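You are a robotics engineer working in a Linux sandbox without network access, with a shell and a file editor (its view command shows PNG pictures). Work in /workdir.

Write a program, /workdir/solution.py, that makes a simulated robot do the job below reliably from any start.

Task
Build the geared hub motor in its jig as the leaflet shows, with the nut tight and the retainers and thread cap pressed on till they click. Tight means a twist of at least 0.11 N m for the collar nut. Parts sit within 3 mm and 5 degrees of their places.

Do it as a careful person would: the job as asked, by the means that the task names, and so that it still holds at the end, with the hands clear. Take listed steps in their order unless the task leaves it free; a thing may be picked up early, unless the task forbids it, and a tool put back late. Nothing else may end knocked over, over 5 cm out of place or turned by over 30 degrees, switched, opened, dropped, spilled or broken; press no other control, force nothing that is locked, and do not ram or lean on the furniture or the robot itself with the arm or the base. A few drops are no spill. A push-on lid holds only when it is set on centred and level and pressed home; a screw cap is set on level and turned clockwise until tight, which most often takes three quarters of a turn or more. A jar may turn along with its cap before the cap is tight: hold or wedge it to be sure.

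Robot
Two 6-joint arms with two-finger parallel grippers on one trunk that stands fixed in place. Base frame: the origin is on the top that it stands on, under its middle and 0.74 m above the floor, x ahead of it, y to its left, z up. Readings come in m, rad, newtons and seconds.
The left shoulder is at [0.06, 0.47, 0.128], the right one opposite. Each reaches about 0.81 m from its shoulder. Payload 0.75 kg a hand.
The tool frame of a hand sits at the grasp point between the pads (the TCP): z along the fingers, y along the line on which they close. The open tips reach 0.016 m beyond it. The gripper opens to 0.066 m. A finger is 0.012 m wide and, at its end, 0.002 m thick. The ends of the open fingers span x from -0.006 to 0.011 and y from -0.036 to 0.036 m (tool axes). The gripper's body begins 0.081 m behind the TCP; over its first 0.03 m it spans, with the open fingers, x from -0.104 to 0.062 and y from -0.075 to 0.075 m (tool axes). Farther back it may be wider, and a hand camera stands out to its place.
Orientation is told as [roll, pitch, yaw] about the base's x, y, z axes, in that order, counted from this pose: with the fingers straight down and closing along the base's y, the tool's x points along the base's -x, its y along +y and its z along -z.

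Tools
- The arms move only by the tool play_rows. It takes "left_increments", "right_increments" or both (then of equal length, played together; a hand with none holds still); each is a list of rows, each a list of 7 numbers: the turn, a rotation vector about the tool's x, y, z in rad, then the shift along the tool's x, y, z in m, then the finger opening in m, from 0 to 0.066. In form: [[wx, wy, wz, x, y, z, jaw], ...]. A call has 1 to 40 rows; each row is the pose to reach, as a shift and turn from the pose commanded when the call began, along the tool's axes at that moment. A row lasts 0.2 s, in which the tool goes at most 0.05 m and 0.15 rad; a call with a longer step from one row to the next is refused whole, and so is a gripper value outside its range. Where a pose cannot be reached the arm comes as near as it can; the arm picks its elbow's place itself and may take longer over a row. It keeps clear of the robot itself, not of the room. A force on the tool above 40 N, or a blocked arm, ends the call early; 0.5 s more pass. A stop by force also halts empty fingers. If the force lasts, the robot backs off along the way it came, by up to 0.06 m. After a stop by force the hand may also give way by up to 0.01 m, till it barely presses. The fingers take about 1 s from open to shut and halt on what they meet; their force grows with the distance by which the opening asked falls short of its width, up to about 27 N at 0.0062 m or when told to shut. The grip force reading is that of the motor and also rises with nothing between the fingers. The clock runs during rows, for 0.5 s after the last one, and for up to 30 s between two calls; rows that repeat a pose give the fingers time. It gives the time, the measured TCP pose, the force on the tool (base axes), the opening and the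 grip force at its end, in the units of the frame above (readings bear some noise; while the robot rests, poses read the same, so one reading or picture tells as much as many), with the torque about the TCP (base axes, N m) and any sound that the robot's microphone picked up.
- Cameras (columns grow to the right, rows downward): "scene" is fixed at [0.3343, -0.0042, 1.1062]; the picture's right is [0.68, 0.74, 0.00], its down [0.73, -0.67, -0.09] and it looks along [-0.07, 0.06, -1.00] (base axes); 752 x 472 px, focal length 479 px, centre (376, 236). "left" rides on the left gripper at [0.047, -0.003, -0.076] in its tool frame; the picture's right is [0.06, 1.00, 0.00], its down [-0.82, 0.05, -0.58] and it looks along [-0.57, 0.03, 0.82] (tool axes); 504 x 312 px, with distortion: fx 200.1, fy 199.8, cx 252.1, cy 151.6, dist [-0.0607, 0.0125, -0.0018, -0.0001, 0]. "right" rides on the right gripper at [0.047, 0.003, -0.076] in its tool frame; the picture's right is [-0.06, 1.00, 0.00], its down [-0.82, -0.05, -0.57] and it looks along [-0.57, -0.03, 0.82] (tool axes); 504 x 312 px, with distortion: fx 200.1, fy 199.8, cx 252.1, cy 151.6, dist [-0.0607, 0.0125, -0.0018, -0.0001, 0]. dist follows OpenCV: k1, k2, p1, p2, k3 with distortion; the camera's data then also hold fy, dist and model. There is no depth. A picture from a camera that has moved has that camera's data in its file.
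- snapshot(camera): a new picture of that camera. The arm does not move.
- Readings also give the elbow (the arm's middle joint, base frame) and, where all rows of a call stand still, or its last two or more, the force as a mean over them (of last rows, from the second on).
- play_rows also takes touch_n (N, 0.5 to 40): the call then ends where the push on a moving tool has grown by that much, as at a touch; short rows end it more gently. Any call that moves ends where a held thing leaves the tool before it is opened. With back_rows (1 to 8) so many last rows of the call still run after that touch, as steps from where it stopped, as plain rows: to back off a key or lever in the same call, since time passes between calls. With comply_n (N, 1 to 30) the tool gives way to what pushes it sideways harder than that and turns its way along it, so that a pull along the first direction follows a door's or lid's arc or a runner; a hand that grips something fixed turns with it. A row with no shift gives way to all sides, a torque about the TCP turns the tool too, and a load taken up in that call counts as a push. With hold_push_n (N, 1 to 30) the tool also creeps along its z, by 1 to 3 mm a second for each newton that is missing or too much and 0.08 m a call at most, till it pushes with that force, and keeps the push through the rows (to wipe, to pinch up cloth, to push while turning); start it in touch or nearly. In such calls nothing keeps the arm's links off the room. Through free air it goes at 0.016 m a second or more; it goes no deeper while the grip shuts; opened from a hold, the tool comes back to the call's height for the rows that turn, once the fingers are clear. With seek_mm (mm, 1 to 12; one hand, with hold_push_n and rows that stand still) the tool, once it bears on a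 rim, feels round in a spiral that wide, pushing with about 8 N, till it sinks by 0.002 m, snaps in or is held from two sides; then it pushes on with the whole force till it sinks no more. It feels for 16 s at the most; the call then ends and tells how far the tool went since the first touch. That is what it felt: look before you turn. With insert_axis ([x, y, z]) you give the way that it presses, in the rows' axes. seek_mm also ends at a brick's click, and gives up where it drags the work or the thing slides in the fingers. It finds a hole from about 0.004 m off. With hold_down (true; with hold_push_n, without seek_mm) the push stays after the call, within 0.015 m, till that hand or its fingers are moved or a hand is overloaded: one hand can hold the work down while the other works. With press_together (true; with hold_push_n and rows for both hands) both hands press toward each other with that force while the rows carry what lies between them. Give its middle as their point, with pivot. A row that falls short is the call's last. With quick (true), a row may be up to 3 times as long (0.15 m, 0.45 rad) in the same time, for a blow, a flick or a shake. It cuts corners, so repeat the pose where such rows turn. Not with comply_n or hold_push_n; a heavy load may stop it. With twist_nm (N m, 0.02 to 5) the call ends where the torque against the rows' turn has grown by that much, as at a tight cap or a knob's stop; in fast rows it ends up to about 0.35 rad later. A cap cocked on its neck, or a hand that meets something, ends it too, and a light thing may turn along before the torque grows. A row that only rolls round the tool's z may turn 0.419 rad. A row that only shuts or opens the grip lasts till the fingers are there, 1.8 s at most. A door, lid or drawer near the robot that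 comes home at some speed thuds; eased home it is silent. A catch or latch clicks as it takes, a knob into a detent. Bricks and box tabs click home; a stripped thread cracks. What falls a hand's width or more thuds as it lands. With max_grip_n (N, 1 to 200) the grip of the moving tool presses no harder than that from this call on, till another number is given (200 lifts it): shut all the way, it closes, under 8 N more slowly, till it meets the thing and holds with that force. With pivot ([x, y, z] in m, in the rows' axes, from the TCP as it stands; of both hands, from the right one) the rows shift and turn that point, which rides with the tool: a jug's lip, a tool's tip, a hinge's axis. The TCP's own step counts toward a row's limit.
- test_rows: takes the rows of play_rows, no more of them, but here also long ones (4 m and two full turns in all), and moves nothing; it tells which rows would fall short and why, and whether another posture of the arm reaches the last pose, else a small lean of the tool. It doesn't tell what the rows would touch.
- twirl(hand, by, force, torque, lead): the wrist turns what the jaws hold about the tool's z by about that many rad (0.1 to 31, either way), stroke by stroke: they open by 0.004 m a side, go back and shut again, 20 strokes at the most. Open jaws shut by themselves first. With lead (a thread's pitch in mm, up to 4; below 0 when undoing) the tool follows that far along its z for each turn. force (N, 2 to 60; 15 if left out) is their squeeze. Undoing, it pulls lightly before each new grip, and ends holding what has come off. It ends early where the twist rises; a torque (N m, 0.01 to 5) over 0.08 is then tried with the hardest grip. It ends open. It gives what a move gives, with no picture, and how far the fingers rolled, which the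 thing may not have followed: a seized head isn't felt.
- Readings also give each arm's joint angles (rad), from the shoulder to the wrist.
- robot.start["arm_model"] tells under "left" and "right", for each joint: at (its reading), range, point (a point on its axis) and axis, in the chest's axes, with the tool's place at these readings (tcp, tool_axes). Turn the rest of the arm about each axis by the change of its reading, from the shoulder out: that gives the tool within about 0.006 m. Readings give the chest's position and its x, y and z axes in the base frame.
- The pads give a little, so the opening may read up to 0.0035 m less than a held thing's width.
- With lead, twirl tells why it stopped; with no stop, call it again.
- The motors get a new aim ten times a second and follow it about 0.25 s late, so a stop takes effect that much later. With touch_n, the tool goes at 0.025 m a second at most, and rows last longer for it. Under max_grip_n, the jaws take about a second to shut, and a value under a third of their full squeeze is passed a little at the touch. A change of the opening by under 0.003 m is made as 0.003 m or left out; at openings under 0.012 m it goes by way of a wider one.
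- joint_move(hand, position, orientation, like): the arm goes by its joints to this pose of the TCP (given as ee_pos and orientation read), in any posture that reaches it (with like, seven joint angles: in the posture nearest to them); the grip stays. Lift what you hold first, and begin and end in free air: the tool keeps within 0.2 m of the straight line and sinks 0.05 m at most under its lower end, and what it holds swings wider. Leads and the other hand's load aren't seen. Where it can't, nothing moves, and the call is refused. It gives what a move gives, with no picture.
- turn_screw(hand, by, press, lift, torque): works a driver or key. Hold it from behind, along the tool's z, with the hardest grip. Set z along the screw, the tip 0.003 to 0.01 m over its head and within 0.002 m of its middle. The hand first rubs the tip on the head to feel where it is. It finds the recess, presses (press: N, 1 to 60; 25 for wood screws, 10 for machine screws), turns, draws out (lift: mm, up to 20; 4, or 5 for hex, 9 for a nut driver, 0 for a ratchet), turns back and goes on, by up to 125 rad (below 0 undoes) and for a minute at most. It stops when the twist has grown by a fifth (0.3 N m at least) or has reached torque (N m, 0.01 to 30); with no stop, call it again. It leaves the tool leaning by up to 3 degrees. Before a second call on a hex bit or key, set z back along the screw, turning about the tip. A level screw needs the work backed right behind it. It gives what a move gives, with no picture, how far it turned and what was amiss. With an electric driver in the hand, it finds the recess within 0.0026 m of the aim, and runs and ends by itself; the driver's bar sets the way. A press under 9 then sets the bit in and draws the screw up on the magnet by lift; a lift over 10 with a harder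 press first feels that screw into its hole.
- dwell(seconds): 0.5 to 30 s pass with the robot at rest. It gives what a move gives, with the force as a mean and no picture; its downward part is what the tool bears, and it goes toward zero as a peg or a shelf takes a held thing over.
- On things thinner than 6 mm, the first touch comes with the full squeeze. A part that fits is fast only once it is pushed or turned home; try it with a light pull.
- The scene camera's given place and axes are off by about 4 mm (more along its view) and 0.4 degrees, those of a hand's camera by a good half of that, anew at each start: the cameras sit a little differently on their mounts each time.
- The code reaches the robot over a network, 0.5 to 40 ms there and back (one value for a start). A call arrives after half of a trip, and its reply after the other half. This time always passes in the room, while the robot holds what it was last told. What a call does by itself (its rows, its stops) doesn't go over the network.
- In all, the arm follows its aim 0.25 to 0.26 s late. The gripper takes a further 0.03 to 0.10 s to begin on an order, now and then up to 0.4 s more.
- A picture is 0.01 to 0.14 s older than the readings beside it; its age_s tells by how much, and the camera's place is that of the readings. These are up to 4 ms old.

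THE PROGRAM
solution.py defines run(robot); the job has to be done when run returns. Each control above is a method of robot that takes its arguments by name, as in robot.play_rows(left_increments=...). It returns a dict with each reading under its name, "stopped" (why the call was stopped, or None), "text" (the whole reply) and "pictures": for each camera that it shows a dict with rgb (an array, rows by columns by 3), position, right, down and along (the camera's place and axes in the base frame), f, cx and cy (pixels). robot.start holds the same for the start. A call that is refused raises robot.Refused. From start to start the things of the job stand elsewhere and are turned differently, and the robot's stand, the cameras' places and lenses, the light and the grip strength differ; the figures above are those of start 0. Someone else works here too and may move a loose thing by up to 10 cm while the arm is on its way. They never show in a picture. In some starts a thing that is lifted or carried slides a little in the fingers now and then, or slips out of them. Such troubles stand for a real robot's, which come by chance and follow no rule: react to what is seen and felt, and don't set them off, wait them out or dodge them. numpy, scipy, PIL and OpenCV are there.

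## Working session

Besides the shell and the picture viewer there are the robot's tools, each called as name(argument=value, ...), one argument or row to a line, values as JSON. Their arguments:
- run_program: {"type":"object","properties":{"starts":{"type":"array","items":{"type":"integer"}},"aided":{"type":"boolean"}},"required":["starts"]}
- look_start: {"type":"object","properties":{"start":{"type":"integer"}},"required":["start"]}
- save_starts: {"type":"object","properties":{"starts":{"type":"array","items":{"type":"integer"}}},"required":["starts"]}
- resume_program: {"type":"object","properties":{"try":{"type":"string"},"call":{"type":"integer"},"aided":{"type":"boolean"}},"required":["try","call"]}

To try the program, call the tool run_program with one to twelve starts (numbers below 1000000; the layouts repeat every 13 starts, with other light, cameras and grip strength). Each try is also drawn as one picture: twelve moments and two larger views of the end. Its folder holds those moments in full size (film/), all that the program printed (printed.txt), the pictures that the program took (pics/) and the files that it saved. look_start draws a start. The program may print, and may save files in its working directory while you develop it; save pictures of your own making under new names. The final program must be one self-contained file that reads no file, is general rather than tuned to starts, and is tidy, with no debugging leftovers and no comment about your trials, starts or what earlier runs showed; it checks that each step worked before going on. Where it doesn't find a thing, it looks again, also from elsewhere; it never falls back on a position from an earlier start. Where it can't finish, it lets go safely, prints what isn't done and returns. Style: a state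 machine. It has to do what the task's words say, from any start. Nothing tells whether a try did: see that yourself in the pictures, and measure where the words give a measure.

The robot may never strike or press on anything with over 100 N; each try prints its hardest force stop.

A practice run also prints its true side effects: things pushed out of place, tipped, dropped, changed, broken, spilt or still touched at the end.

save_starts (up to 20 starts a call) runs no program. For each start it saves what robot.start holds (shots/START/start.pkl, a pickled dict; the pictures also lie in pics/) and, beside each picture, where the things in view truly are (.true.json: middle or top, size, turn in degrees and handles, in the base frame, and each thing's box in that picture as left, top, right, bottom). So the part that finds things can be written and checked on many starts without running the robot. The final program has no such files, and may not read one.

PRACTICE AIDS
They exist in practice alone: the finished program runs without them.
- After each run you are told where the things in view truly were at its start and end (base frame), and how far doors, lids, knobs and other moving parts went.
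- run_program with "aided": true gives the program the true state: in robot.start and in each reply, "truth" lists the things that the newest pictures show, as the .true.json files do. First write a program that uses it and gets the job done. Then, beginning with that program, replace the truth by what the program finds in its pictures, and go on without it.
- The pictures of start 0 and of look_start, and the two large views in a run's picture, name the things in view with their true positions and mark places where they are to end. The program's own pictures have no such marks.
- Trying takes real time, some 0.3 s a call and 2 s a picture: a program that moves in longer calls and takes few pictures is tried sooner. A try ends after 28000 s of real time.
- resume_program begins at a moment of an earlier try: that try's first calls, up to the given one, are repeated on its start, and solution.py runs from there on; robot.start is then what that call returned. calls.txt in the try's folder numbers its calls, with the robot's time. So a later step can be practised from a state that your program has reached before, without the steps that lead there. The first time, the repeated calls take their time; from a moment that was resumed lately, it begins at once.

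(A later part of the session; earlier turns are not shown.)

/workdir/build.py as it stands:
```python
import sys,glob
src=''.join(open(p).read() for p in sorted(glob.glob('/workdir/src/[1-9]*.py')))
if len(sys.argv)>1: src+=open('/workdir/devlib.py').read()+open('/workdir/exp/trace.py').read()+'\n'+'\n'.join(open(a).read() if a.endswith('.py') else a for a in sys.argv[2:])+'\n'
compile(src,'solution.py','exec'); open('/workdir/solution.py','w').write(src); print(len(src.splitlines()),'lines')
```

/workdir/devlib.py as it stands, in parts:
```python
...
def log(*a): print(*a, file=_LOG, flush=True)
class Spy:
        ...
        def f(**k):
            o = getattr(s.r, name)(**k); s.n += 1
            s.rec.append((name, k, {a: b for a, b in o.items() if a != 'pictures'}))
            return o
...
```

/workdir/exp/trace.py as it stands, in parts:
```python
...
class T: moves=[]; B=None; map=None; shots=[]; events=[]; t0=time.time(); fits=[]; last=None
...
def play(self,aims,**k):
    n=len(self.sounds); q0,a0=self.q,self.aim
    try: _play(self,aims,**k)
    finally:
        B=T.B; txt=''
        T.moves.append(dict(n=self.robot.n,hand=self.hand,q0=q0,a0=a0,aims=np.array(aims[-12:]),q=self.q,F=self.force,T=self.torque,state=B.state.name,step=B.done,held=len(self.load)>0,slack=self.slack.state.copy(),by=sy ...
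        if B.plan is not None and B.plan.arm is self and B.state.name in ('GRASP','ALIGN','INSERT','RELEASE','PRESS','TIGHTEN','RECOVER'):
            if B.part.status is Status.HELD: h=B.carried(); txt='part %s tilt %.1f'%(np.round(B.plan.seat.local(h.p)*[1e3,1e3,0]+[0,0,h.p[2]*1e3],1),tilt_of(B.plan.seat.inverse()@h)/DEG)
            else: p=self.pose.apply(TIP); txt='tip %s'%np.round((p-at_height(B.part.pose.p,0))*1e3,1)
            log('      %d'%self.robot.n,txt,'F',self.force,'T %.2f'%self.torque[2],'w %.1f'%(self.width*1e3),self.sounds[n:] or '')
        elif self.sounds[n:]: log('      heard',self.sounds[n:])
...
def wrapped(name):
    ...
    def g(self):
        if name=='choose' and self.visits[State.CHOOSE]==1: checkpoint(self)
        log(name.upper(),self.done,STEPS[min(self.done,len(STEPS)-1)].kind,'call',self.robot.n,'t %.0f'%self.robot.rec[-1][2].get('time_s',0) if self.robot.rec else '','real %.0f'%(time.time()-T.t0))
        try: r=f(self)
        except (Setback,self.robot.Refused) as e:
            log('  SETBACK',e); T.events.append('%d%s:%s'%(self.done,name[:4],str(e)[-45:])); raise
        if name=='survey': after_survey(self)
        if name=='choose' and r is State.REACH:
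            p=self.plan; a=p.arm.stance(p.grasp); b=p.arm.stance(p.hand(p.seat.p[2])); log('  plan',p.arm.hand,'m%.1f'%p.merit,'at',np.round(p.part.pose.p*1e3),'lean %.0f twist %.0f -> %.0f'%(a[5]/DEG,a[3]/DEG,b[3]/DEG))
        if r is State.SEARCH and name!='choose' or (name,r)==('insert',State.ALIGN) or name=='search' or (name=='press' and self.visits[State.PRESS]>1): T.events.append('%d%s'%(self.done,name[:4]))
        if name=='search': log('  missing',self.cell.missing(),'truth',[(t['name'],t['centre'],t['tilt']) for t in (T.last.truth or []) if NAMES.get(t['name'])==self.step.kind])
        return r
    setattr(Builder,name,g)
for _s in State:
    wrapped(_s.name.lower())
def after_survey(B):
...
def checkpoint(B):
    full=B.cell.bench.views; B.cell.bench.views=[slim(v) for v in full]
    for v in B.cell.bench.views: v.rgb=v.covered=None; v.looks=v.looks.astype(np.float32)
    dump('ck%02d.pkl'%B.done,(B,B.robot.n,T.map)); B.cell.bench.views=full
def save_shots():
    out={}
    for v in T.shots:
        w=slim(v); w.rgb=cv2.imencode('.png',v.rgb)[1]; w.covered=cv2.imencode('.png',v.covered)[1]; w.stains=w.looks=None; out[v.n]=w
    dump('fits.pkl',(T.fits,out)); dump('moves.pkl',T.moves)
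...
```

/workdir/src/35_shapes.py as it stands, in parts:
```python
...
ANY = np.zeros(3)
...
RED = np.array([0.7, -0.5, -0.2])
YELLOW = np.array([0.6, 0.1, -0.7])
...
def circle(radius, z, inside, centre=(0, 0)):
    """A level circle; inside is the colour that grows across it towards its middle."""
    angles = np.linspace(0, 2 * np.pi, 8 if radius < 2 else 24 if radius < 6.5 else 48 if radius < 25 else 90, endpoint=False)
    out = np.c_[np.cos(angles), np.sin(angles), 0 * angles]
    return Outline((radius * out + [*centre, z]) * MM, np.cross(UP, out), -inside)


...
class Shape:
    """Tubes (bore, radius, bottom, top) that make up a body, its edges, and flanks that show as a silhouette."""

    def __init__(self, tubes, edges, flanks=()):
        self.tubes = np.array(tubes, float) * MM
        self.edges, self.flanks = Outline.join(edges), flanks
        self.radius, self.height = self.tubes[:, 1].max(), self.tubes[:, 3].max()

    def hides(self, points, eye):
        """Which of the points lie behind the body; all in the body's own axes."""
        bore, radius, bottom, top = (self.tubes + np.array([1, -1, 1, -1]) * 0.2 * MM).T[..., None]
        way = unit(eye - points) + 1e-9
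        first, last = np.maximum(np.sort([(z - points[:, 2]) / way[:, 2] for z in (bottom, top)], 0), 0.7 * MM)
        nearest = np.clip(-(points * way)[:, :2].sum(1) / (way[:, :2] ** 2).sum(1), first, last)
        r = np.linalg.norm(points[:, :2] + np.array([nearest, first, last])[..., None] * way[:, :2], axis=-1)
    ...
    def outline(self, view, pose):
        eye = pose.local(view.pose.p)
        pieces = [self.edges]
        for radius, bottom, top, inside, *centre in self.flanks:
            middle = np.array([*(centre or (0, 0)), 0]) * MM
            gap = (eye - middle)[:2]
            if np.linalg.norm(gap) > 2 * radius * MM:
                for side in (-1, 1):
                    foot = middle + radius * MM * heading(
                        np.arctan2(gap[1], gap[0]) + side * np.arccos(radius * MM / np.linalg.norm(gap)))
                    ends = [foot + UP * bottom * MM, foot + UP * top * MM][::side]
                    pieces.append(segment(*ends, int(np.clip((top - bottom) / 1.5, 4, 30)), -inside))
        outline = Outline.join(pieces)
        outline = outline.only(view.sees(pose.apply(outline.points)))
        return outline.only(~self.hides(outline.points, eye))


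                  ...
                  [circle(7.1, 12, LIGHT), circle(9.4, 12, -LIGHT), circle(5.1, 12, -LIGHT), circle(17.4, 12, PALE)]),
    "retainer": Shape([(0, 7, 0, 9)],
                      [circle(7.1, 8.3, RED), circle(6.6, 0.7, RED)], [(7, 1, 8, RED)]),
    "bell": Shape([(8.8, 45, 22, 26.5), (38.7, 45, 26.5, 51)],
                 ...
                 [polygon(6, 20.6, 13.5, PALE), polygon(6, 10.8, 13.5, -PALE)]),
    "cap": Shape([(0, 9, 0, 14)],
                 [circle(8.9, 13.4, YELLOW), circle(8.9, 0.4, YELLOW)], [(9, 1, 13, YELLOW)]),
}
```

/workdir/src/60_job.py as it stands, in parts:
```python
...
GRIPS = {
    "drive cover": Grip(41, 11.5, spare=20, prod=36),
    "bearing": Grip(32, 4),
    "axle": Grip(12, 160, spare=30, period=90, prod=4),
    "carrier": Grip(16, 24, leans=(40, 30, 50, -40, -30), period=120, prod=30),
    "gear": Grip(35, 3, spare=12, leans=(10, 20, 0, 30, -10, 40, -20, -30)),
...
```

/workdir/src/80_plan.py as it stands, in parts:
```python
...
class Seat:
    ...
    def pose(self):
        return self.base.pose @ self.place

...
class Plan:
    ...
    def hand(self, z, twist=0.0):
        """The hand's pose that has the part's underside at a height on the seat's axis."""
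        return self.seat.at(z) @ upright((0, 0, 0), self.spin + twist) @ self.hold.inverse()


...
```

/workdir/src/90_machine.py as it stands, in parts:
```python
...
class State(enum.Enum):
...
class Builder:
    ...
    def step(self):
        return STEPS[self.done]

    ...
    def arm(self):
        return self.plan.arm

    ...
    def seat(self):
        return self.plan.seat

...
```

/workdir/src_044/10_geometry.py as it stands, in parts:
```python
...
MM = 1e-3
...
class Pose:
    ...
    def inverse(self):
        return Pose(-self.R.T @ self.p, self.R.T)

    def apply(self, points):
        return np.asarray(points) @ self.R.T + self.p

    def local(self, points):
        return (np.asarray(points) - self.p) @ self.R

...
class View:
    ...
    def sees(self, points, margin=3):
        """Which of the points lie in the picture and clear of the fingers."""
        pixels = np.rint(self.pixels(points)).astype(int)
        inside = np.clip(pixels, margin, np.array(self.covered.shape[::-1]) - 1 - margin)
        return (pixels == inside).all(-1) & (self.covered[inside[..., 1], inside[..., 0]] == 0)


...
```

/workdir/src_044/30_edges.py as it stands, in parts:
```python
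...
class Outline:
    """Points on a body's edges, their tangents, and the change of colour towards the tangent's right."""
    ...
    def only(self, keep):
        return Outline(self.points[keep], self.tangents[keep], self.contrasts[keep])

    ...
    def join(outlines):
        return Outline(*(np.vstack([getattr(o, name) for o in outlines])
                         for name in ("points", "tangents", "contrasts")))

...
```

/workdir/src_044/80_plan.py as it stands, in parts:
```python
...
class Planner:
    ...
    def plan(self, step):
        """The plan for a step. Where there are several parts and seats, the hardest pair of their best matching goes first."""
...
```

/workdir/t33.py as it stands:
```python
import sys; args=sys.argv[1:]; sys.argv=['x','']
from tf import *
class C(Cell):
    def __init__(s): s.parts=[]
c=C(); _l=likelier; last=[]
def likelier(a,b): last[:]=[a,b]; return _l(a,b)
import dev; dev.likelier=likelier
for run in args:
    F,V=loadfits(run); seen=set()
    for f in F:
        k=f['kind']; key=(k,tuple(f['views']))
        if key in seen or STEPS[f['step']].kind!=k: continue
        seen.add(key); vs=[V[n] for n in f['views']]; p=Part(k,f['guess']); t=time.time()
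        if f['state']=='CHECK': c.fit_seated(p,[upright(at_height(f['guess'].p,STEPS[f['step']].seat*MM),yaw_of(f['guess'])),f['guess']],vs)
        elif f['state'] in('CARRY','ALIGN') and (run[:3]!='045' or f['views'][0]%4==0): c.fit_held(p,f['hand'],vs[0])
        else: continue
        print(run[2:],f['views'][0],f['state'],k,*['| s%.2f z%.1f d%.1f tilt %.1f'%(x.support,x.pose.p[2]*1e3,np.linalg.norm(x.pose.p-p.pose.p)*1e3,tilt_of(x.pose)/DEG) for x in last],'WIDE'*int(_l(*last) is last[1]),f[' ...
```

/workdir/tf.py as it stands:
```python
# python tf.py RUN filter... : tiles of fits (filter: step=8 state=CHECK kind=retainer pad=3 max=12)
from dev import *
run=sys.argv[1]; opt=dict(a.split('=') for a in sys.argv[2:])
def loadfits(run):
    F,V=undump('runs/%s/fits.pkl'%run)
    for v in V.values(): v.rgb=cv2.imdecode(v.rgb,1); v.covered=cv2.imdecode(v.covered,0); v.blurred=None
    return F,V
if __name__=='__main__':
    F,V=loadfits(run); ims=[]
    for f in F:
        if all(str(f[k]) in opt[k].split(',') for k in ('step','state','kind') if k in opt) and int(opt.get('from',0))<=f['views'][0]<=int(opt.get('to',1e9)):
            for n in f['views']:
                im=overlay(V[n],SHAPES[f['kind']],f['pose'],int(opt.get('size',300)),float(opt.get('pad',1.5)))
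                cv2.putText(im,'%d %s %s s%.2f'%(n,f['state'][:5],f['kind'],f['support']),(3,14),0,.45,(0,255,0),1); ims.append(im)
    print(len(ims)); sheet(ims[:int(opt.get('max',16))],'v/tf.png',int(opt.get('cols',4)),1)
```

View /workdir/v/tf.png

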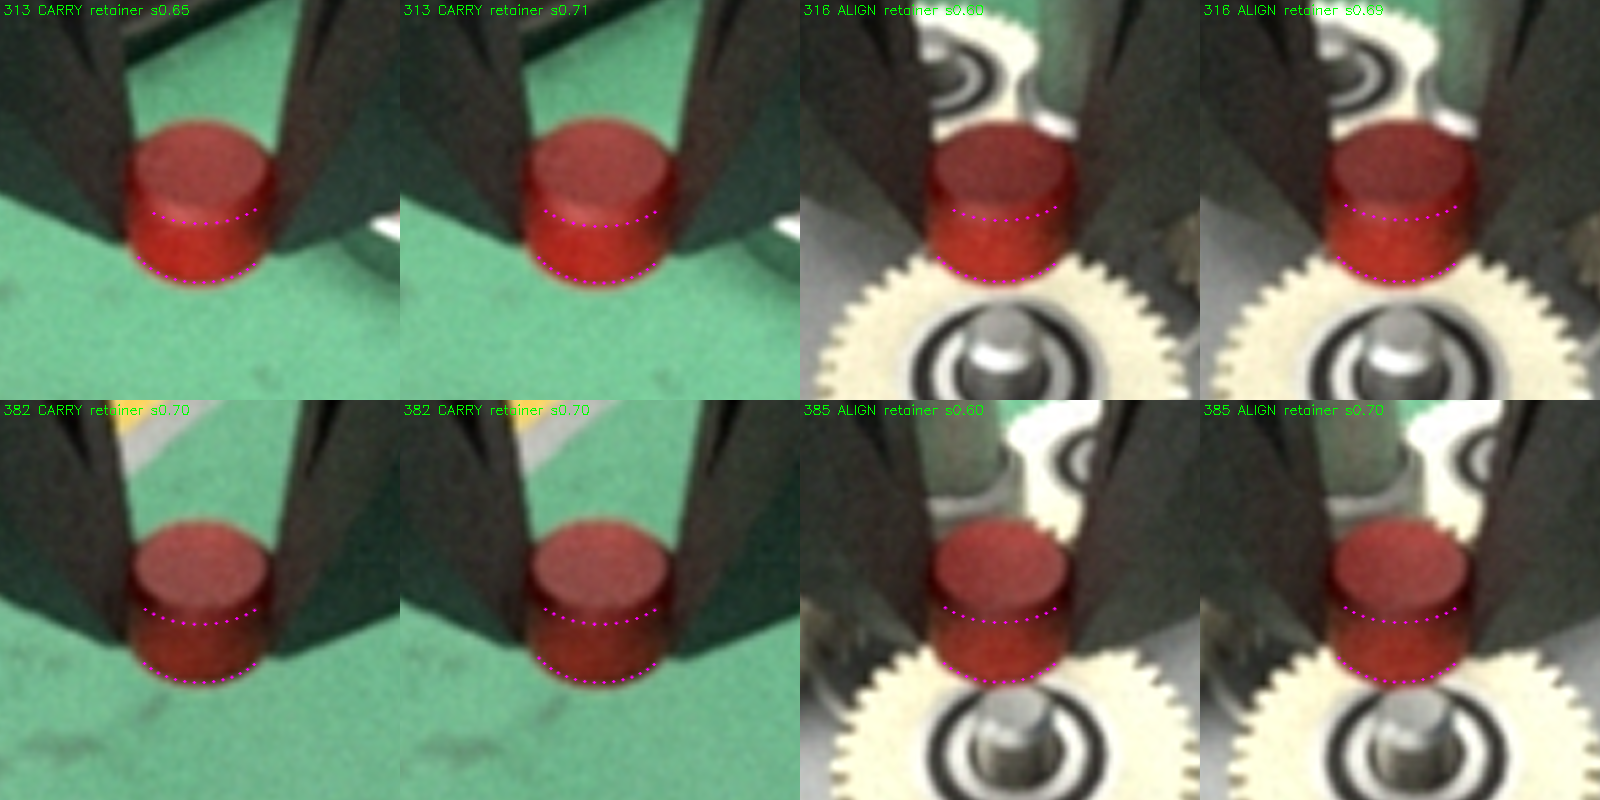

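```bash
cd /workdir && python - <<'E'
p='src/35_shapes.py'; s=open(p).read()
s=s.replace('''    """Tubes (bore, radius, bottom, top) that make up a body, its edges, and flanks that show as a silhouette."""

    def __init__(self, tubes, edges, flanks=()):
        self.tubes = np.array(tubes, float) * MM
        self.edges, self.flanks = Outline.join(edges), flanks
''','''    """Tubes (bore, radius, bottom, top) that make up a body, its edges, and flanks and rims that show only as a silhouette."""

    def __init__(self, tubes, edges, flanks=(), rims=()):
        self.tubes = np.array(tubes, float) * MM
        self.edges, self.flanks, self.rims = Outline.join(edges), flanks, rims
''')
s=s.replace('''        pieces = [self.edges]
''','''        pieces = [self.edges] + [rim.only(((eye - rim.points) * rim.points)[:, :2].sum(1) < 0) for rim in self.rims]
''')
s=s.replace('''    "retainer": Shape([(0, 7, 0, 9)],
                      [circle(7.1, 8.3, RED), circle(6.6, 0.7, RED)], [(7, 1, 8, RED)]),''','''    "retainer": Shape([(0, 7, 0.7, 8.3), (0, 6.2, 0, 9)],
                      [circle(6.2, 9, ANY), circle(6.9, 0.7, RED)], [(7, 1, 8, RED)], [circle(7, 8.3, RED)]),''')
open(p,'w').write(s)
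E
cat refine.py; python t33.py 044_start0 045_start0 | grep retainer
```

```text
# python refine.py kind,kind run run ... : bundle-adjust the centred circles of a shape
import sys; args=sys.argv[1:]; sys.argv=['x','']
from tf import *
data=[loadfits(r) for r in args[1:]]
SEATS={(s.kind,i):s.seat for i,s in enumerate(STEPS)}
for kind in args[0].split(','):
    kind=kind.replace('_',' '); sh=SHAPES[kind]; G=[]
    for F,V in data:
        for f in F:
            if f['kind']!=kind or f['support']<.3: continue
            if f['state'] in('REACH','GRASP','SEARCH'): G.append([[V[n] for n in f['views']],f['pose'],.02,f['state']])
            elif f['state']=='CHECK' and tilt_of(f['pose'])<2.5*DEG and STEPS[f['step']].kind==kind: G.append([[V[n] for n in f['views']],f['pose'],1.,'CHECK'])
    G=G[:60]; E=sh.edges; key=np.round(np.c_[np.hypot(*E.points[:,:2].T),E.points[:,2]]*1e3,2); u,inv,cnt=np.unique(key,axis=0,return_inverse=True,return_counts=True); inv=inv.ravel()
    circ=[i for i in range(len(u)) if cnt[i]>=24]; n=2*len(circ); x=np.zeros(n+3*len(G)); sig=np.r_[[1.]*n,np.ravel([[1,1,g[2]] for g in G])]
    for reach in (3,2.5,2,1.5,1.5):
        A=[];b=[];w=[];tag=[]
        for gi,(views,pose,_,st) in enumerate(G):
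            P=pose.moved(x[n+3*gi:n+3*gi+3]*MM)
            for v in views:
                for ci,c in enumerate(circ):
                    o=E.only(inv==c); out=unit(o.points*[1,1,0]); o=o.only(v.sees(P.apply(o.points))&~sh.hides(o.points,P.local(v.pose.p)))
                    if not len(o.points): continue
                    out=unit(o.points*[1,1,0]); o=Outline(o.points+(out*x[2*ci]+UP*x[2*ci+1])*MM,o.tangents,o.contrasts); px,nm=o.project(v,P); fd,wt=find_edges(v,px,nm,o.contrasts,reach)
                    J=np.zeros((len(px),len(x))); W=P.apply(o.points); d=lambda e:((v.pixels(W+e*MM*.01)-px)*nm).sum(1)*100
                    J[:,2*ci]=d(out@P.R.T); J[:,2*ci+1]=d(P.R[:,2])
                    for k in range(3): J[:,n+3*gi+k]=d(np.eye(3)[k])
                    near=(out@P.R.T)@unit((v.pose.p-P.p)*[1,1,0])>0
                    A.append(J); b.append(((fd-px)*nm).sum(1)); w.append(wt); tag+= [(ci,int(k)) for k in near]
        A=np.vstack(A); b=np.concatenate(b); w=np.concatenate(w); s=np.zeros(len(x)); tag=np.array(tag)
        for sc in np.geomspace(reach,.3*reach,4):
            t=w/(1+((b-A@s)/sc)**2)**2/.5; s=np.linalg.solve(A.T@(A*t[:,None])+np.diag(sig**-2),A.T@(t*b)-x/sig**2)
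        x+=s; res=b-A@s
    print(kind,len(G),'groups; CHECK z',np.round([g[1].p[2]*1e3+x[n+3*i+2] for i,g in enumerate(G) if g[3]=='CHECK'],1)[:14])
    for ci,c in enumerate(circ):
        txt=''
        for k,name in enumerate(('far','near')):
            m=(tag[:,0]==ci)&(tag[:,1]==k)
            if m.any(): txt+=' %s n%d w%.2f in%.2f med%.2f'%(name,m.sum(),w[m].mean(),np.mean(w[m]*(abs(res[m])<.6)),np.median(res[m&(w>.3)]) if (m&(w>.3)).any() else 0)
        print('  ',u[c],'->',np.round(u[c]+x[2*ci:2*ci+2],1),txt)
4_start0 313 CARRY retainer | s0.89 z37.7 d0.2 tilt 1.7 | s0.96 z36.1 d2.7 tilt 7.8  False 0.1s
4_start0 316 ALIGN retainer | s0.87 z103.3 d0.2 tilt 3.1 | s0.91 z103.2 d0.3 tilt 3.7  False 0.1s
4_start0 331 CHECK retainer | s0.78 z86.4 d0.5 tilt 1.3 | s0.80 z86.4 d0.4 tilt 4.5  False 0.3s
4_start0 348 CHECK retainer | s0.87 z84.7 d1.2 tilt 1.9 | s0.88 z84.6 d1.0 tilt 4.4  False 0.3s
4_start0 365 CHECK retainer | s0.81 z84.9 d4.9 tilt 1.3 | s0.82 z84.8 d4.7 tilt 5.4  False 0.3s
4_start0 382 CARRY retainer | s1.00 z37.7 d0.3 tilt 3.4 | s1.00 z37.6 d0.2 tilt 4.0  False 0.1s
4_start0 385 ALIGN retainer | s0.89 z102.3 d0.1 tilt 2.9 | s0.89 z102.5 d0.5 tilt 3.3  False 0.1s
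4_start0 396 CHECK retainer | s0.53 z87.3 d3.3 tilt 1.6 | s0.78 z88.2 d3.7 tilt 28.3 WIDE False 0.3s
4_start0 413 CHECK retainer | s0.09 z85.1 d1.0 tilt 0.1 | s0.11 z84.7 d2.9 tilt 16.6  False 0.3s
5_start0 380 CARRY retainer | s1.00 z37.7 d0.2 tilt 3.2 | s1.00 z37.7 d0.3 tilt 3.6  False 0.1s
5_start0 392 ALIGN retainer | s0.96 z105.8 d0.2 tilt 2.6 | s0.96 z106.3 d1.1 tilt 3.5  False 0.1s
5_start0 412 ALIGN retainer | s0.86 z106.9 d0.2 tilt 3.7 | s0.93 z107.2 d0.7 tilt 5.4  False 0.1s
5_start0 440 ALIGN retainer | s0.94 z103.1 d0.2 tilt 3.0 | s0.94 z103.6 d0.9 tilt 4.4  False 0.1s
5_start0 452 ALIGN retainer | s0.84 z108.8 d0.2 tilt 1.8 | s0.89 z109.7 d1.5 tilt 3.6  False 0.1s
5_start0 492 CARRY retainer | s1.00 z39.4 d0.3 tilt 3.3 | s1.00 z39.4 d0.4 tilt 3.9  False 0.1s
5_start0 596 CARRY retainer | s1.00 z39.5 d0.3 tilt 3.4 | s1.00 z39.6 d0.5 tilt 4.2  False 0.1s
5_start0 620 ALIGN retainer | s0.82 z106.5 d0.3 tilt 2.8 | s0.91 z107.0 d1.1 tilt 5.3 WIDE False 0.1s
5_start0 648 CARRY retainer | s1.00 z40.6 d0.2 tilt 3.0 | s1.00 z40.6 d0.3 tilt 3.4  False 0.1s
```

```bash
cd /workdir && python - <<'E'
s=open('refine.py').read()
s=s.replace("""            elif f['state']=='CHECK'""","""            elif f['state']=='CARRY' and f['tries']<1000 and not GRIPS[kind].offset: G.append([[V[n] for n in f['views']],f['guess'],.3,'CARRY'])
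            elif f['state']=='CHECK'""")
s=s.replace("E=sh.edges;","E=Outline.join([sh.edges,*sh.rims]); isrim=np.arange(len(E.points))>=len(sh.edges.points);")
s=s.replace("o=o.only(v.sees(P.apply(o.points))&","o=o.only(~(isrim[inv==c]&(((P.local(v.pose.p)-o.points)*o.points)[:,:2].sum(1)>0))&v.sees(P.apply(o.points))&")
open('refine.py','w').write(s)
E
python refine.py retainer 044_start0 045_start0 044_start4 044_start9
```

```text
retainer 34 groups; CHECK z [86.4 84.6 84.8 87.2]
   [6.2 9. ] -> [5.8 9.4]  far n358 w1.00 in0.75 med0.14 near n343 w0.85 in0.80 med-0.03
   [6.9 0.7] -> [6.7 0.7]  far n28 w1.00 in0.96 med0.16 near n728 w0.99 in0.96 med-0.00
   [7.  8.3] -> [6.9 8.4]  far n687 w1.00 in0.97 med-0.01 near n30 w1.00 in0.97 med0.16
```

```bash
cd /workdir && python - <<'E'
p='src/35_shapes.py'; s=open(p).read()
s=s.replace('''[circle(6.2, 9, ANY), circle(6.9, 0.7, RED)], [(7, 1, 8, RED)], [circle(7, 8.3, RED)]),''','''[circle(5.8, 9.3, ANY), circle(6.7, 0.7, RED)], [(7, 1, 8, RED)], [circle(6.9, 8.4, RED)]),''')
s=s.replace('Shape([(0, 7, 0.7, 8.3), (0, 6.2, 0, 9)]','Shape([(0, 7, 0.7, 8.3), (0, 6, 0, 9)]')
open(p,'w').write(s)
E
python t33.py 044_start0 045_start0 | grep retainer; python refine.py retainer 044_start0 045_start0 044_start4 044_start9
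```

```text
4_start0 313 CARRY retainer | s0.93 z37.7 d0.2 tilt 0.5 | s0.94 z37.8 d0.3 tilt 0.5  False 0.1s
4_start0 316 ALIGN retainer | s0.92 z103.1 d0.2 tilt 1.1 | s0.92 z103.1 d0.2 tilt 1.0  False 0.1s
4_start0 331 CHECK retainer | s0.84 z86.4 d0.5 tilt 0.8 | s0.84 z86.4 d0.5 tilt 0.6  False 0.3s
4_start0 348 CHECK retainer | s0.85 z84.6 d1.2 tilt 0.4 | s0.85 z84.6 d1.1 tilt 1.2  False 0.3s
4_start0 365 CHECK retainer | s0.86 z84.9 d4.7 tilt 0.9 | s0.84 z84.7 d4.9 tilt 1.5  False 0.3s
4_start0 382 CARRY retainer | s1.00 z37.6 d0.2 tilt 0.9 | s1.00 z37.5 d0.2 tilt 0.9  False 0.1s
4_start0 385 ALIGN retainer | s0.89 z102.1 d0.1 tilt 0.8 | s0.89 z102.0 d0.3 tilt 0.9  False 0.1s
4_start0 396 CHECK retainer | s0.53 z87.3 d3.4 tilt 0.2 | s0.73 z87.9 d3.4 tilt 24.7 WIDE False 0.3s
4_start0 413 CHECK retainer | s0.11 z85.7 d1.3 tilt 1.0 | s0.10 z83.3 d2.2 tilt 12.2  False 0.3s
5_start0 380 CARRY retainer | s1.00 z37.6 d0.1 tilt 0.6 | s1.00 z37.6 d0.2 tilt 0.5  False 0.1s
5_start0 392 ALIGN retainer | s0.96 z105.7 d0.1 tilt 0.6 | s0.96 z105.9 d0.4 tilt 0.6  False 0.1s
5_start0 412 ALIGN retainer | s0.95 z106.8 d0.2 tilt 2.0 | s0.95 z106.8 d0.2 tilt 2.5  False 0.1s
5_start0 440 ALIGN retainer | s0.92 z103.1 d0.2 tilt 1.1 | s0.94 z103.5 d0.7 tilt 1.4  False 0.1s
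5_start0 452 ALIGN retainer | s0.91 z108.8 d0.2 tilt 0.1 | s0.89 z109.6 d1.3 tilt 0.5  False 0.1s
5_start0 492 CARRY retainer | s1.00 z39.3 d0.2 tilt 0.7 | s1.00 z39.2 d0.2 tilt 0.6  False 0.1s
5_start0 596 CARRY retainer | s1.00 z39.4 d0.2 tilt 0.7 | s1.00 z39.4 d0.2 tilt 0.8  False 0.1s
5_start0 620 ALIGN retainer | s0.93 z106.5 d0.4 tilt 1.7 | s0.93 z106.8 d0.8 tilt 2.5  False 0.1s
5_start0 648 CARRY retainer | s0.98 z40.6 d0.2 tilt 0.5 | s0.98 z40.4 d0.2 tilt 0.7  False 0.1s
retainer 34 groups; CHECK z [86.4 84.5 84.8 87.1]
   [5.8 9.3] -> [5.8 9.4]  far n369 w0.99 in0.74 med0.14 near n368 w0.86 in0.80 med-0.02
   [6.7 0.7] -> [6.7 0.6]  near n644 w1.00 in0.97 med-0.00
   [6.9 8.4] -> [6.9 8.4]  far n692 w1.00 in0.98 med-0.00 near n29 w1.00 in1.00 med0.16
```

```bash
cd /workdir && python - <<'E'
p='src/35_shapes.py'; s=open(p).read()
s=s.replace('''    "cap": Shape([(0, 9, 0, 14)],
                 [circle(8.9, 13.4, YELLOW), circle(8.9, 0.4, YELLOW)], [(9, 1, 13, YELLOW)]),''','''    "cap": Shape([(0, 9, 0.5, 13.4), (0, 8, 0, 14)],
                 [circle(7.9, 14.2, ANY), circle(8.8, 0.5, YELLOW)], [(9, 1, 13, YELLOW)], [circle(8.9, 13.4, YELLOW)]),''')
open(p,'w').write(s)
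p='exp/trace.py'; s=open(p).read()
s=s.replace("B.plan.seat.local(h.p)","B.plan.seat.pose.local(h.p)").replace("B.plan.seat.inverse()@h","B.plan.seat.pose.inverse()@h").replace("p.hand(p.seat.p[2])","p.hand(p.seat.pose.p[2])")
s=s.replace("log('  plan',p.arm.hand,","log('  plan',p.arm.hand,'to',p.seat.step.base,")
s=s.replace("""if r is State.SEARCH and name!='choose' or (name,r)==('insert',State.ALIGN) or name=='search' or (name=='press' and self.visits[State.PRESS]>1): T.events.append('%d%s'%(self.done,name[:4]))""",
"""if r is State.SEARCH and name!='choose' or (name=='insert' and r is not State.RELEASE) or name in('search','set_aside') or (name=='press' and self.visits[State.PRESS]>1) or (name=='reach' and r is State.CHOOSE) or (name=='check' and r is State.CHECK): T.events.append('%d%s'%(self.done,name[:4]))
        if name=='check' and r is State.CHOOSE and self.plan is not None: T.events.append('%dASTRAY'%self.done); log('  ASTRAY')
        if name=='choose' and r is State.REACH and self.plan.seat.step.base=='bench': T.events.append('%ddetour'%self.done)""")
s=s.replace("for _s in State:\n    wrapped(_s.name.lower())","for _s in State:\n    if _s is not State.FINISH: wrapped(_s.name.lower())")
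s=s.replace("if name=='choose' and self.visits[State.CHOOSE]==1: checkpoint(self)","if name=='choose' and self.visits[State.CHOOSE]==1: checkpoint(self); save_shots()")
open(p,'w').write(s)
E
cat t28.py; cat dev.py; grep -n "def save_shots" -A6 exp/trace.py
```

```text
from dev import *
def cell_of(s):
    arms,B,V,H,T,scene=undump(f'v/s{s}.pkl'); C=Cell.__new__(Cell); C.arms,C.bench,C.parts,C.rests=arms,B,[],{}
    for a in arms.values(): a.sounds=[]; a.model=B.models[a.hand]; a.slack.model=a.model
    for v in V+H: v.bench_colour=np.median(v.rgb[bench_mask(v.rgb)>0],0)
    return C,V,H,T
if __name__=='__main__':
  SUP={}; _bf=best_fit
  import dev
  def bf(views,o,g,f,tries=600):
      r=_bf(views,o,g,f,tries); SUP[id(r.pose)]=r.support; SUP[len(SUP)]=r; return r
  dev.best_fit=bf
  for s in map(int,sys.argv[2:]):
    C,V,H,T=cell_of(s); t0=time.time(); C.take_stock(H if sys.argv[1]=='h' else V); off=undump('v/known.pkl')[s][0]; bad=[]
    for t in T:
        k=NAMES[t['name']]; d=min([np.linalg.norm((p.pose.p-off-t['centre'])[:2]) for p in C.having(k)],default=9)
        if d>.0045: bad.append('%s %.1f'%(k,d*1000))
    ax=C.having('axle')
    print(s,'%.0fs'%(time.time()-t0),'missing',C.missing(),'bad',bad,'axle',ax and (round(yaw_of(ax[0].pose)/DEG,1),round(tilt_of(ax[0].pose)/DEG,1)),'jig %.1f'%(wrap(yaw_of(C.parts[0].pose),np.pi/2)/DEG),' '.join('%s%d'%(p.kind[:3],SUP[id(p.pose)]*100) for p in C.parts if SUP[id(p.pose)]<.55),flush=True)
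    if sys.argv[1]!='h': dump(f'v/cell{s}.pkl',(C.parts,C.rests))
import glob,pickle,json,sys,time
for f in sorted(glob.glob('/workdir/src/[1-9]*.py')): exec(compile(open(f).read(),f,'exec'))
from tools import sheet,save,load,truth
exec(open('/workdir/devlib.py').read().replace("open('log.txt', 'w')","sys.stdout"))
np.set_printoptions(precision=2,suppress=True,linewidth=170)
NAMES={'drive cover':'drive cover','sealed bearing':'bearing','long axle':'axle','planet carrier':'carrier','planet gear':'gear','rotor bell':'bell','small stator':'stator','hub shell':'shell','top cover':'top cover','dust seal':'seal','brass spacer':'spacer','thick washer':'washer','gear retainer':'retainer','collar nut':'nut','thread cap':'cap'}
84:def save_shots():
85-    out={}
86-    for v in T.shots:
87-        w=slim(v); w.rgb=cv2.imencode('.png',v.rgb)[1]; w.covered=cv2.imencode('.png',v.covered)[1]; w.stains=w.looks=None; out[v.n]=w
88-    dump('fits.pkl',(T.fits,out)); dump('moves.pkl',T.moves)
89-RESUME=None; UNTIL=99; EXPERIMENT=None
90-def run(robot):
```

```bash
cd /workdir && export OMP_NUM_THREADS=1; (python t30.py 0 1 2 3 4 5 6 > v/a.txt 2>&1 & python t30.py 7 8 9 10 11 12 > v/b.txt 2>&1; wait); cat v/a.txt v/b.txt | cut -c1-400; python build.py dev UNTIL=2
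```

```text
0 18s 
1 17s 
2 18s 
3 18s 
4 17s 
5 18s 
6 17s 
7 19s 
8 18s 
9 18s 
10 19s 
11 18s 
12 18s 
2369 lines
```

run_program(
  starts=[3],
  aided=true,
)

```text
start 3: the program ran to its end; ended at 328 s after 148 calls; force stops 0; side effects: none; picture: runs/046_start3/film.png
truly, at the start (base frame, m): drive cover middle [0.299, -0.14, 0.009], turned 96.0 degrees; sealed bearing middle [0.156, -0.081, 0.005], turned 109.0 degrees; long axle middle [0.065, -0.235, 0.101], turned 90.0 degrees; planet carrier middle [0.324, -0.304, 0.019], turned 101.0 degrees; planet gear middle [0.154, -0.163, 0.006], turned 94.0 degrees; planet gear middle [0.146, -0.247, 0.006], turned 104.0 degrees; planet gear middle [0.068, -0.314, 0.006], turned 81.0 degrees; rotor bell middle [0.065, -0.15, 0.034], turned 90.0 degrees; small stator middle [0.317, 0.183, 0.019], turned 77.0 degrees; hub shell middle [0.022, 0.229, 0.046], turned 85.0 degrees; top cover middle [0.312, 0.321, 0.008], turned 98.0 degrees; sealed bearing middle [0.144, 0.219, 0.005], turned 106.0 degrees; dust seal middle [0.146, 0.283, 0.005], turned 85.0 degrees; brass spacer middle [0.125, 0.337, 0.007], turned 74.0 degrees; thick washer middle [0.2, 0.425, 0.016], turned 90.0 degrees; gear retainer middle [0.362, 0.026, 0.005], turned 109.0 degrees
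truly, at the end (base frame, m): drive cover middle [0.17, 0.04, 0.049], turned 126.0 degrees; sealed bearing middle [0.156, -0.081, 0.005], turned 109.0 degrees; long axle middle [0.065, -0.235, 0.101], turned 90.0 degrees; planet carrier middle [0.324, -0.304, 0.019], turned 101.0 degrees; planet gear middle [0.154, -0.163, 0.006], turned 94.0 degrees; planet gear middle [0.146, -0.247, 0.006], turned 104.0 degrees; planet gear middle [0.068, -0.314, 0.006], turned 81.0 degrees; rotor bell middle [0.065, -0.15, 0.034], turned 90.0 degrees; small stator middle [0.317, 0.183, 0.019], turned 77.0 degrees; hub shell middle [0.022, 0.229, 0.046], turned 85.0 degrees; top cover middle [0.312, 0.321, 0.008], turned 98.0 degrees; sealed bearing middle [0.17, 0.04, 0.055], turned 106.0 degrees; dust seal middle [0.146, 0.283, 0.005], turned 85.0 degrees; brass spacer middle [0.125, 0.337, 0.007], turned 74.0 degrees; thick washer middle [0.2, 0.425, 0.016], turned 90.0 degrees; gear retainer middle [0.362, 0.026, 0.005], turned 109.0 degrees
The hub motor is built.
calls 148 real 311 cpu 78 mem 332 1reac 1sear
```

```bash
cd /workdir && cut -c1-200 runs/046_start3/log.txt | tail -90
```

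```text
    look right #78 n60 jump [-0.28 -0.    0.73] left [-0.05  0.01  0.26]
    fit drive cover s0.88 n134 at [176.6  37.7  56.3] d [ 0.   0.  -0.1] [0.  0.1 0. ] tilt 0.2 ERR [-0.1  0.2  0.3] tilt 0
    fit drive cover s0.89 n134 at [176.6  37.7  56.3] d [ 0.  -0.  -0.1] [0.  0.1 0. ] tilt 0.2 ERR [-0.1  0.1  0.3] tilt 0
      79 part [ 0.3  0.7 48. ] tilt 0.2 F [-0.4  2.2 -0.9] T 0.01 w 41.3 
      80 part [-1.5 -0.  46.9] tilt 0.3 F [ 0.6  0.9 -2.3] T -0.02 w 41.3 
      81 part [-0.6  0.4 46.9] tilt 0.0 F [ 0.5  2.3 -0.1] T 0.02 w 41.3 
      82 part [-0.8 -2.1 44.7] tilt 0.5 F [ 0.5  1.1 -1.8] T -0.01 w 41.3 
INSERT 0 drive cover call 82 t 225 real 205
      83 part [-0.6 -1.7 41.6] tilt 0.4 F [ 0.2  1.5 -0.3] T 0.01 w 41.3 
      84 part [-0.2 -0.1 40.8] tilt 0.4 F [2.5 7.1 7.5] T 0.04 w 41.3 
RELEASE 0 drive cover call 84 t 228 real 208
      85 tip [-0.1  0.  51.6] F [2.1 6.4 8.4] T -0.03 w 41.3 
      86 tip [-0.2  0.1 51.6] F [0.  1.9 0.5] T 0.02 w 61.4 
      87 tip [-0.   0.1 67.1] F [ 0.7 -1.1 -2.7] T 0.01 w 61.4 
CHECK 0 drive cover call 87 t 232 real 213
    look right #89 n52 jump [-0.25 -0.06 -0.15] left [-0.09 -0.05 -0.07]
    look right #91 n18 jump [0.07 0.1  0.06] left [0.03 0.06 0.04]
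    fit drive cover s0.78 n328 at [176.5  36.   40.3] d [-0.3 -0.4  0.3] [ 0.  -0.2 -0. ] tilt 0.2 ERR [-0.3 -0.5  0.3] tilt 0
    fit drive cover s0.77 n328 at [176.5  36.   40.3] d [-0. -0.  0.] [-0. -0. -0.] tilt 0.2 ERR [-0.3 -0.5  0.3] tilt 0
CHOOSE 1 bearing call 91 t 0 real 220
  plan left to drive cover m4.3 at [152. 215.   0.] lean -10 twist 10 -> -0
REACH 1 bearing call 91 t 0 real 221
    look left #94 n90 jump [ 0.08  0.09 -0.12] left [ 0.    0.   -0.03]
    fit bearing s0.00 n144 at [152.5 215.2   0. ] d [-0.   0.1  0. ] [0. 0. 0.] tilt 0.0 ERR [35.9 57.3  0. ] tilt 0
SEARCH 1 bearing call 94 t 0 real 230
    look left #96 n147 jump [-0.02 -0.06  0.04] left [-0.04 -0.01  0.02]
    look left #98 n116 jump [-0.2   0.13 -0.15] left [-0.09  0.03 -0.06]
    look left #100 n82 jump [ 0.3   0.31 -0.06] left [ 0.08  0.12 -0.01]
    fit bearing s0.51 n330 at [117.6 157.5   0. ] d [0.6 1.9 0. ] [0. 0. 0.] tilt 0.0 ERR [ 1.  -0.4  0. ] tilt 0
  missing [] truth [('sealed bearing', [0.156, -0.081, 0.005], 0), ('sealed bearing', [0.109, 0.161, 0.005], 0)]
CHOOSE 1 bearing call 100 t 0 real 239
  plan left to drive cover m4.3 at [118. 157.   0.] lean -10 twist 5 -> -0
REACH 1 bearing call 100 t 0 real 240
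    look left #102 n46 jump [ 0.27 -0.12  0.  ] left [ 0.13 -0.04 -0.01]
    fit bearing s0.95 n144 at [117.3 157.5   0. ] d [-0.3  0.1  0. ] [0. 0. 0.] tilt 0.0 ERR [ 0.7 -0.3  0. ] tilt 0
GRASP 1 bearing call 103 t 0 real 244
      104 tip [-0.7  0.2 16.1] F [ 0.4 -0.3  1.3] T -0.02 w 46.1 
      105 tip [-0.4 -0.1  4.8] F [ 0.4 -1.7  0.4] T -0.04 w 46.1 
      106 tip [-0.5 -0.2  4.3] F [ 0.1 -0.5  4.4] T -0.03 w 30.8 
    look left #107 n0 jump [0. 0. 0.] left [0. 0. 0.]
    fit bearing s0.85 n129 at [117.1 157.4   0. ] d [-0.1 -0.1  0. ] [0. 0. 0.] tilt 0.0 ERR [ 0.5 -0.4  0. ] tilt 0
      108 part [  7.8 134.5  36.7] tilt 0.5 F [-0.3  0.1 -3. ] T 0.01 w 30.8 
CARRY 1 bearing call 108 t 272 real 249
    look left #109 n49 jump [-0.02 -0.06 -0.05] left [-0.02 -0.03 -0.04]
    fit bearing s0.84 n129 at [116.8 156.6  36.4] d [ 0.   0.1 -0.1] [ 0.6  0.4 -0. ] tilt 1.2 ERR [ 0.2 -0.3 -0.6] tilt 0
    fit bearing s0.84 n129 at [116.8 156.6  36.3] d [ 0.1  0.  -0.2] [ 0.3  0.3 -0. ] tilt 0.8 ERR [ 0.2 -0.4 -0.7] tilt 0
ALIGN 1 bearing call 111 t 277 real 254
    look left #112 n154 jump [-0.12 -0.35  0.13] left [-0.07 -0.11  0.05]
    fit bearing s0.79 n129 at [177.   35.5  72. ] d [ 0.  -0.  -0.1] [-0.2 -0.  -0. ] tilt 0.5 ERR [0.3 0.  0. ] tilt 1
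    fit bearing s0.79 n129 at [177.1  35.3  71.9] d [ 0.  -0.2 -0.2] [-0.8 -0.1 -0. ] tilt 1.1 ERR [ 0.3 -0.1 -0.1] tilt 1
      113 part [ 1.2 -0.6 62. ] tilt 0.3 F [ 0.5 -0.2  0.8] T -0.01 w 30.8 
      114 part [-1.1  0.3 61.5] tilt 0.3 F [-0.6  0.7  0.1] T -0.03 w 30.8 
      115 part [-0.3  1.1 61.7] tilt 0.4 F [-1.8  1.6  0.7] T 0.01 w 30.8 
      116 part [ 0.9  0.3 61.5] tilt 0.2 F [-0.8  0.4  0.1] T 0.03 w 30.8 
INSERT 1 bearing call 116 t 281 real 259
      117 part [ 0.2 -1.  59.4] tilt 0.1 F [-0.3 -0.6  1.1] T 0.01 w 30.8 
      118 part [ 0.2 -0.7 57.1] tilt 0.1 F [-0.6 -0.1  1.8] T 0.03 w 30.8 
      119 part [ 0.6 -0.  55.9] tilt 0.0 F [ 0.1 -0.6  3.5] T -0.03 w 30.8 
      120 part [ 0.6 -0.  55.9] tilt 0.0 F [-0.2 -0.7  6.4] T 0.02 w 30.8 
      121 part [ 0.6 -0.  55.9] tilt 0.0 F [-0.8  0.5  6.5] T 0.01 w 30.8 
      122 part [ 0.6 -0.1 55.9] tilt 0.1 F [ 0.7 -0.1 10.8] T 0.02 w 30.8 
      123 part [ 0.3  0.1 54.6] tilt 0.2 F [ 1.  -0.3 12.1] T 0.01 w 30.8 
RELEASE 1 bearing call 123 t 289 real 268
      124 tip [-0.1 -0.3 58.8] F [ 0.2 -0.8  8.1] T 0.02 w 30.8 
      125 tip [ 6.1  1.7 58.9] F [ 2.8 -1.1  4.7] T -0.02 w 45.4 
      126 tip [-0.5  0.3 70.1] F [ 0.1 -1.2 -2.1] T 0.00 w 45.7 
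CHECK 1 bearing call 126 t 292 real 273
    look left #128 n85 jump [ 0.19 -0.31 -0.04] left [ 0.1  -0.15 -0.04]
    look left #130 n61 jump [-0.1  -0.04  0.05] left [-0.04 -0.02  0.05]
    fit bearing s0.84 n288 at [176.8  36.2  54.4] d [ 0.3  0.1 -0.3] [ 0.1 -0.2 -0. ] tilt 0.2 ERR [ 0.  -0.3 -0.6] tilt 1
    fit bearing s0.84 n288 at [176.8  36.2  54.4] d [ 0.  0. -0.] [ 0.2 -0.1  0. ] tilt 0.4 ERR [ 0.  -0.3 -0.6] tilt 1
PRESS 1 bearing call 130 t 0 real 280
      131 tip [-0.4 -1.1 80.3] F [-1.7  5.1 -0.4] T 0.02 w 19.0 
    look left #132 n115 jump [ 0.1   0.03 -0.09] left [ 0.07  0.01 -0.06]
      133 tip [ 0.2 -0.1 69.4] F [-0.1 -1.4  1.5] T 0.01 w 19.0 
      134 tip [ 0.2  0.5 64.4] F [ 1.1 -1.5  3.9] T -0.04 w 19.0 
      135 tip [ 0.4  0.2 63.7] F [-1.1  1.4 11.8] T 0.00 w 19.0 
      136 tip [ 0.4  0.2 63.7] F [-0.1  1.8  8.3] T 0.03 w 19.0 
      137 tip [ 0.5  0.2 63.6] F [ 0.5 -0.4 13.6] T 0.00 w 19.0 
      138 tip [ 0.5  0.2 63.7] F [ 0.6  1.4 16.3] T -0.02 w 19.0 
      139 tip [ 0.2  0.2 62.1] F [ 0.3 -1.  16.5] T 0.05 w 19.0 
      140 tip [ 0.2  0.3 60. ] F [ 0.1 -0.2 17. ] T 0.03 w 19.0 
      141 tip [-0.1  0.9 59.8] F [0.5 0.9 2.5] T 0.00 w 19.0 
      142 tip [-0.3  1.6 77.2] F [ 1.  -0.6 -1.4] T 0.02 w 19.0 
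CHECK 1 bearing call 142 t 314 real 301
    look left #144 n82 jump [ 0.09  0.1  -0.  ] left [0.05 0.05 0.01]
    look left #146 n46 jump [-0.13 -0.   -0.05] left [-0.06 -0.01 -0.02]
    fit bearing s0.96 n288 at [176.7  36.5  49.7] d [ 0.1  0.4 -0.3] [ 0.7  0.3 -0. ] tilt 0.8 ERR [-0.1 -0.1 -0.3] tilt 0
    fit bearing s0.96 n288 at [176.6  36.5  49.7] d [-0.   0.1  0. ] [ 0.3  0.1 -0. ] tilt 1.1 ERR [-0.1 -0.1 -0.3] tilt 0
CHOOSE 2 bearing call 146 t 0 real 307
```

```bash
cd /workdir && python build.py dev
```

```text
2369 lines
```

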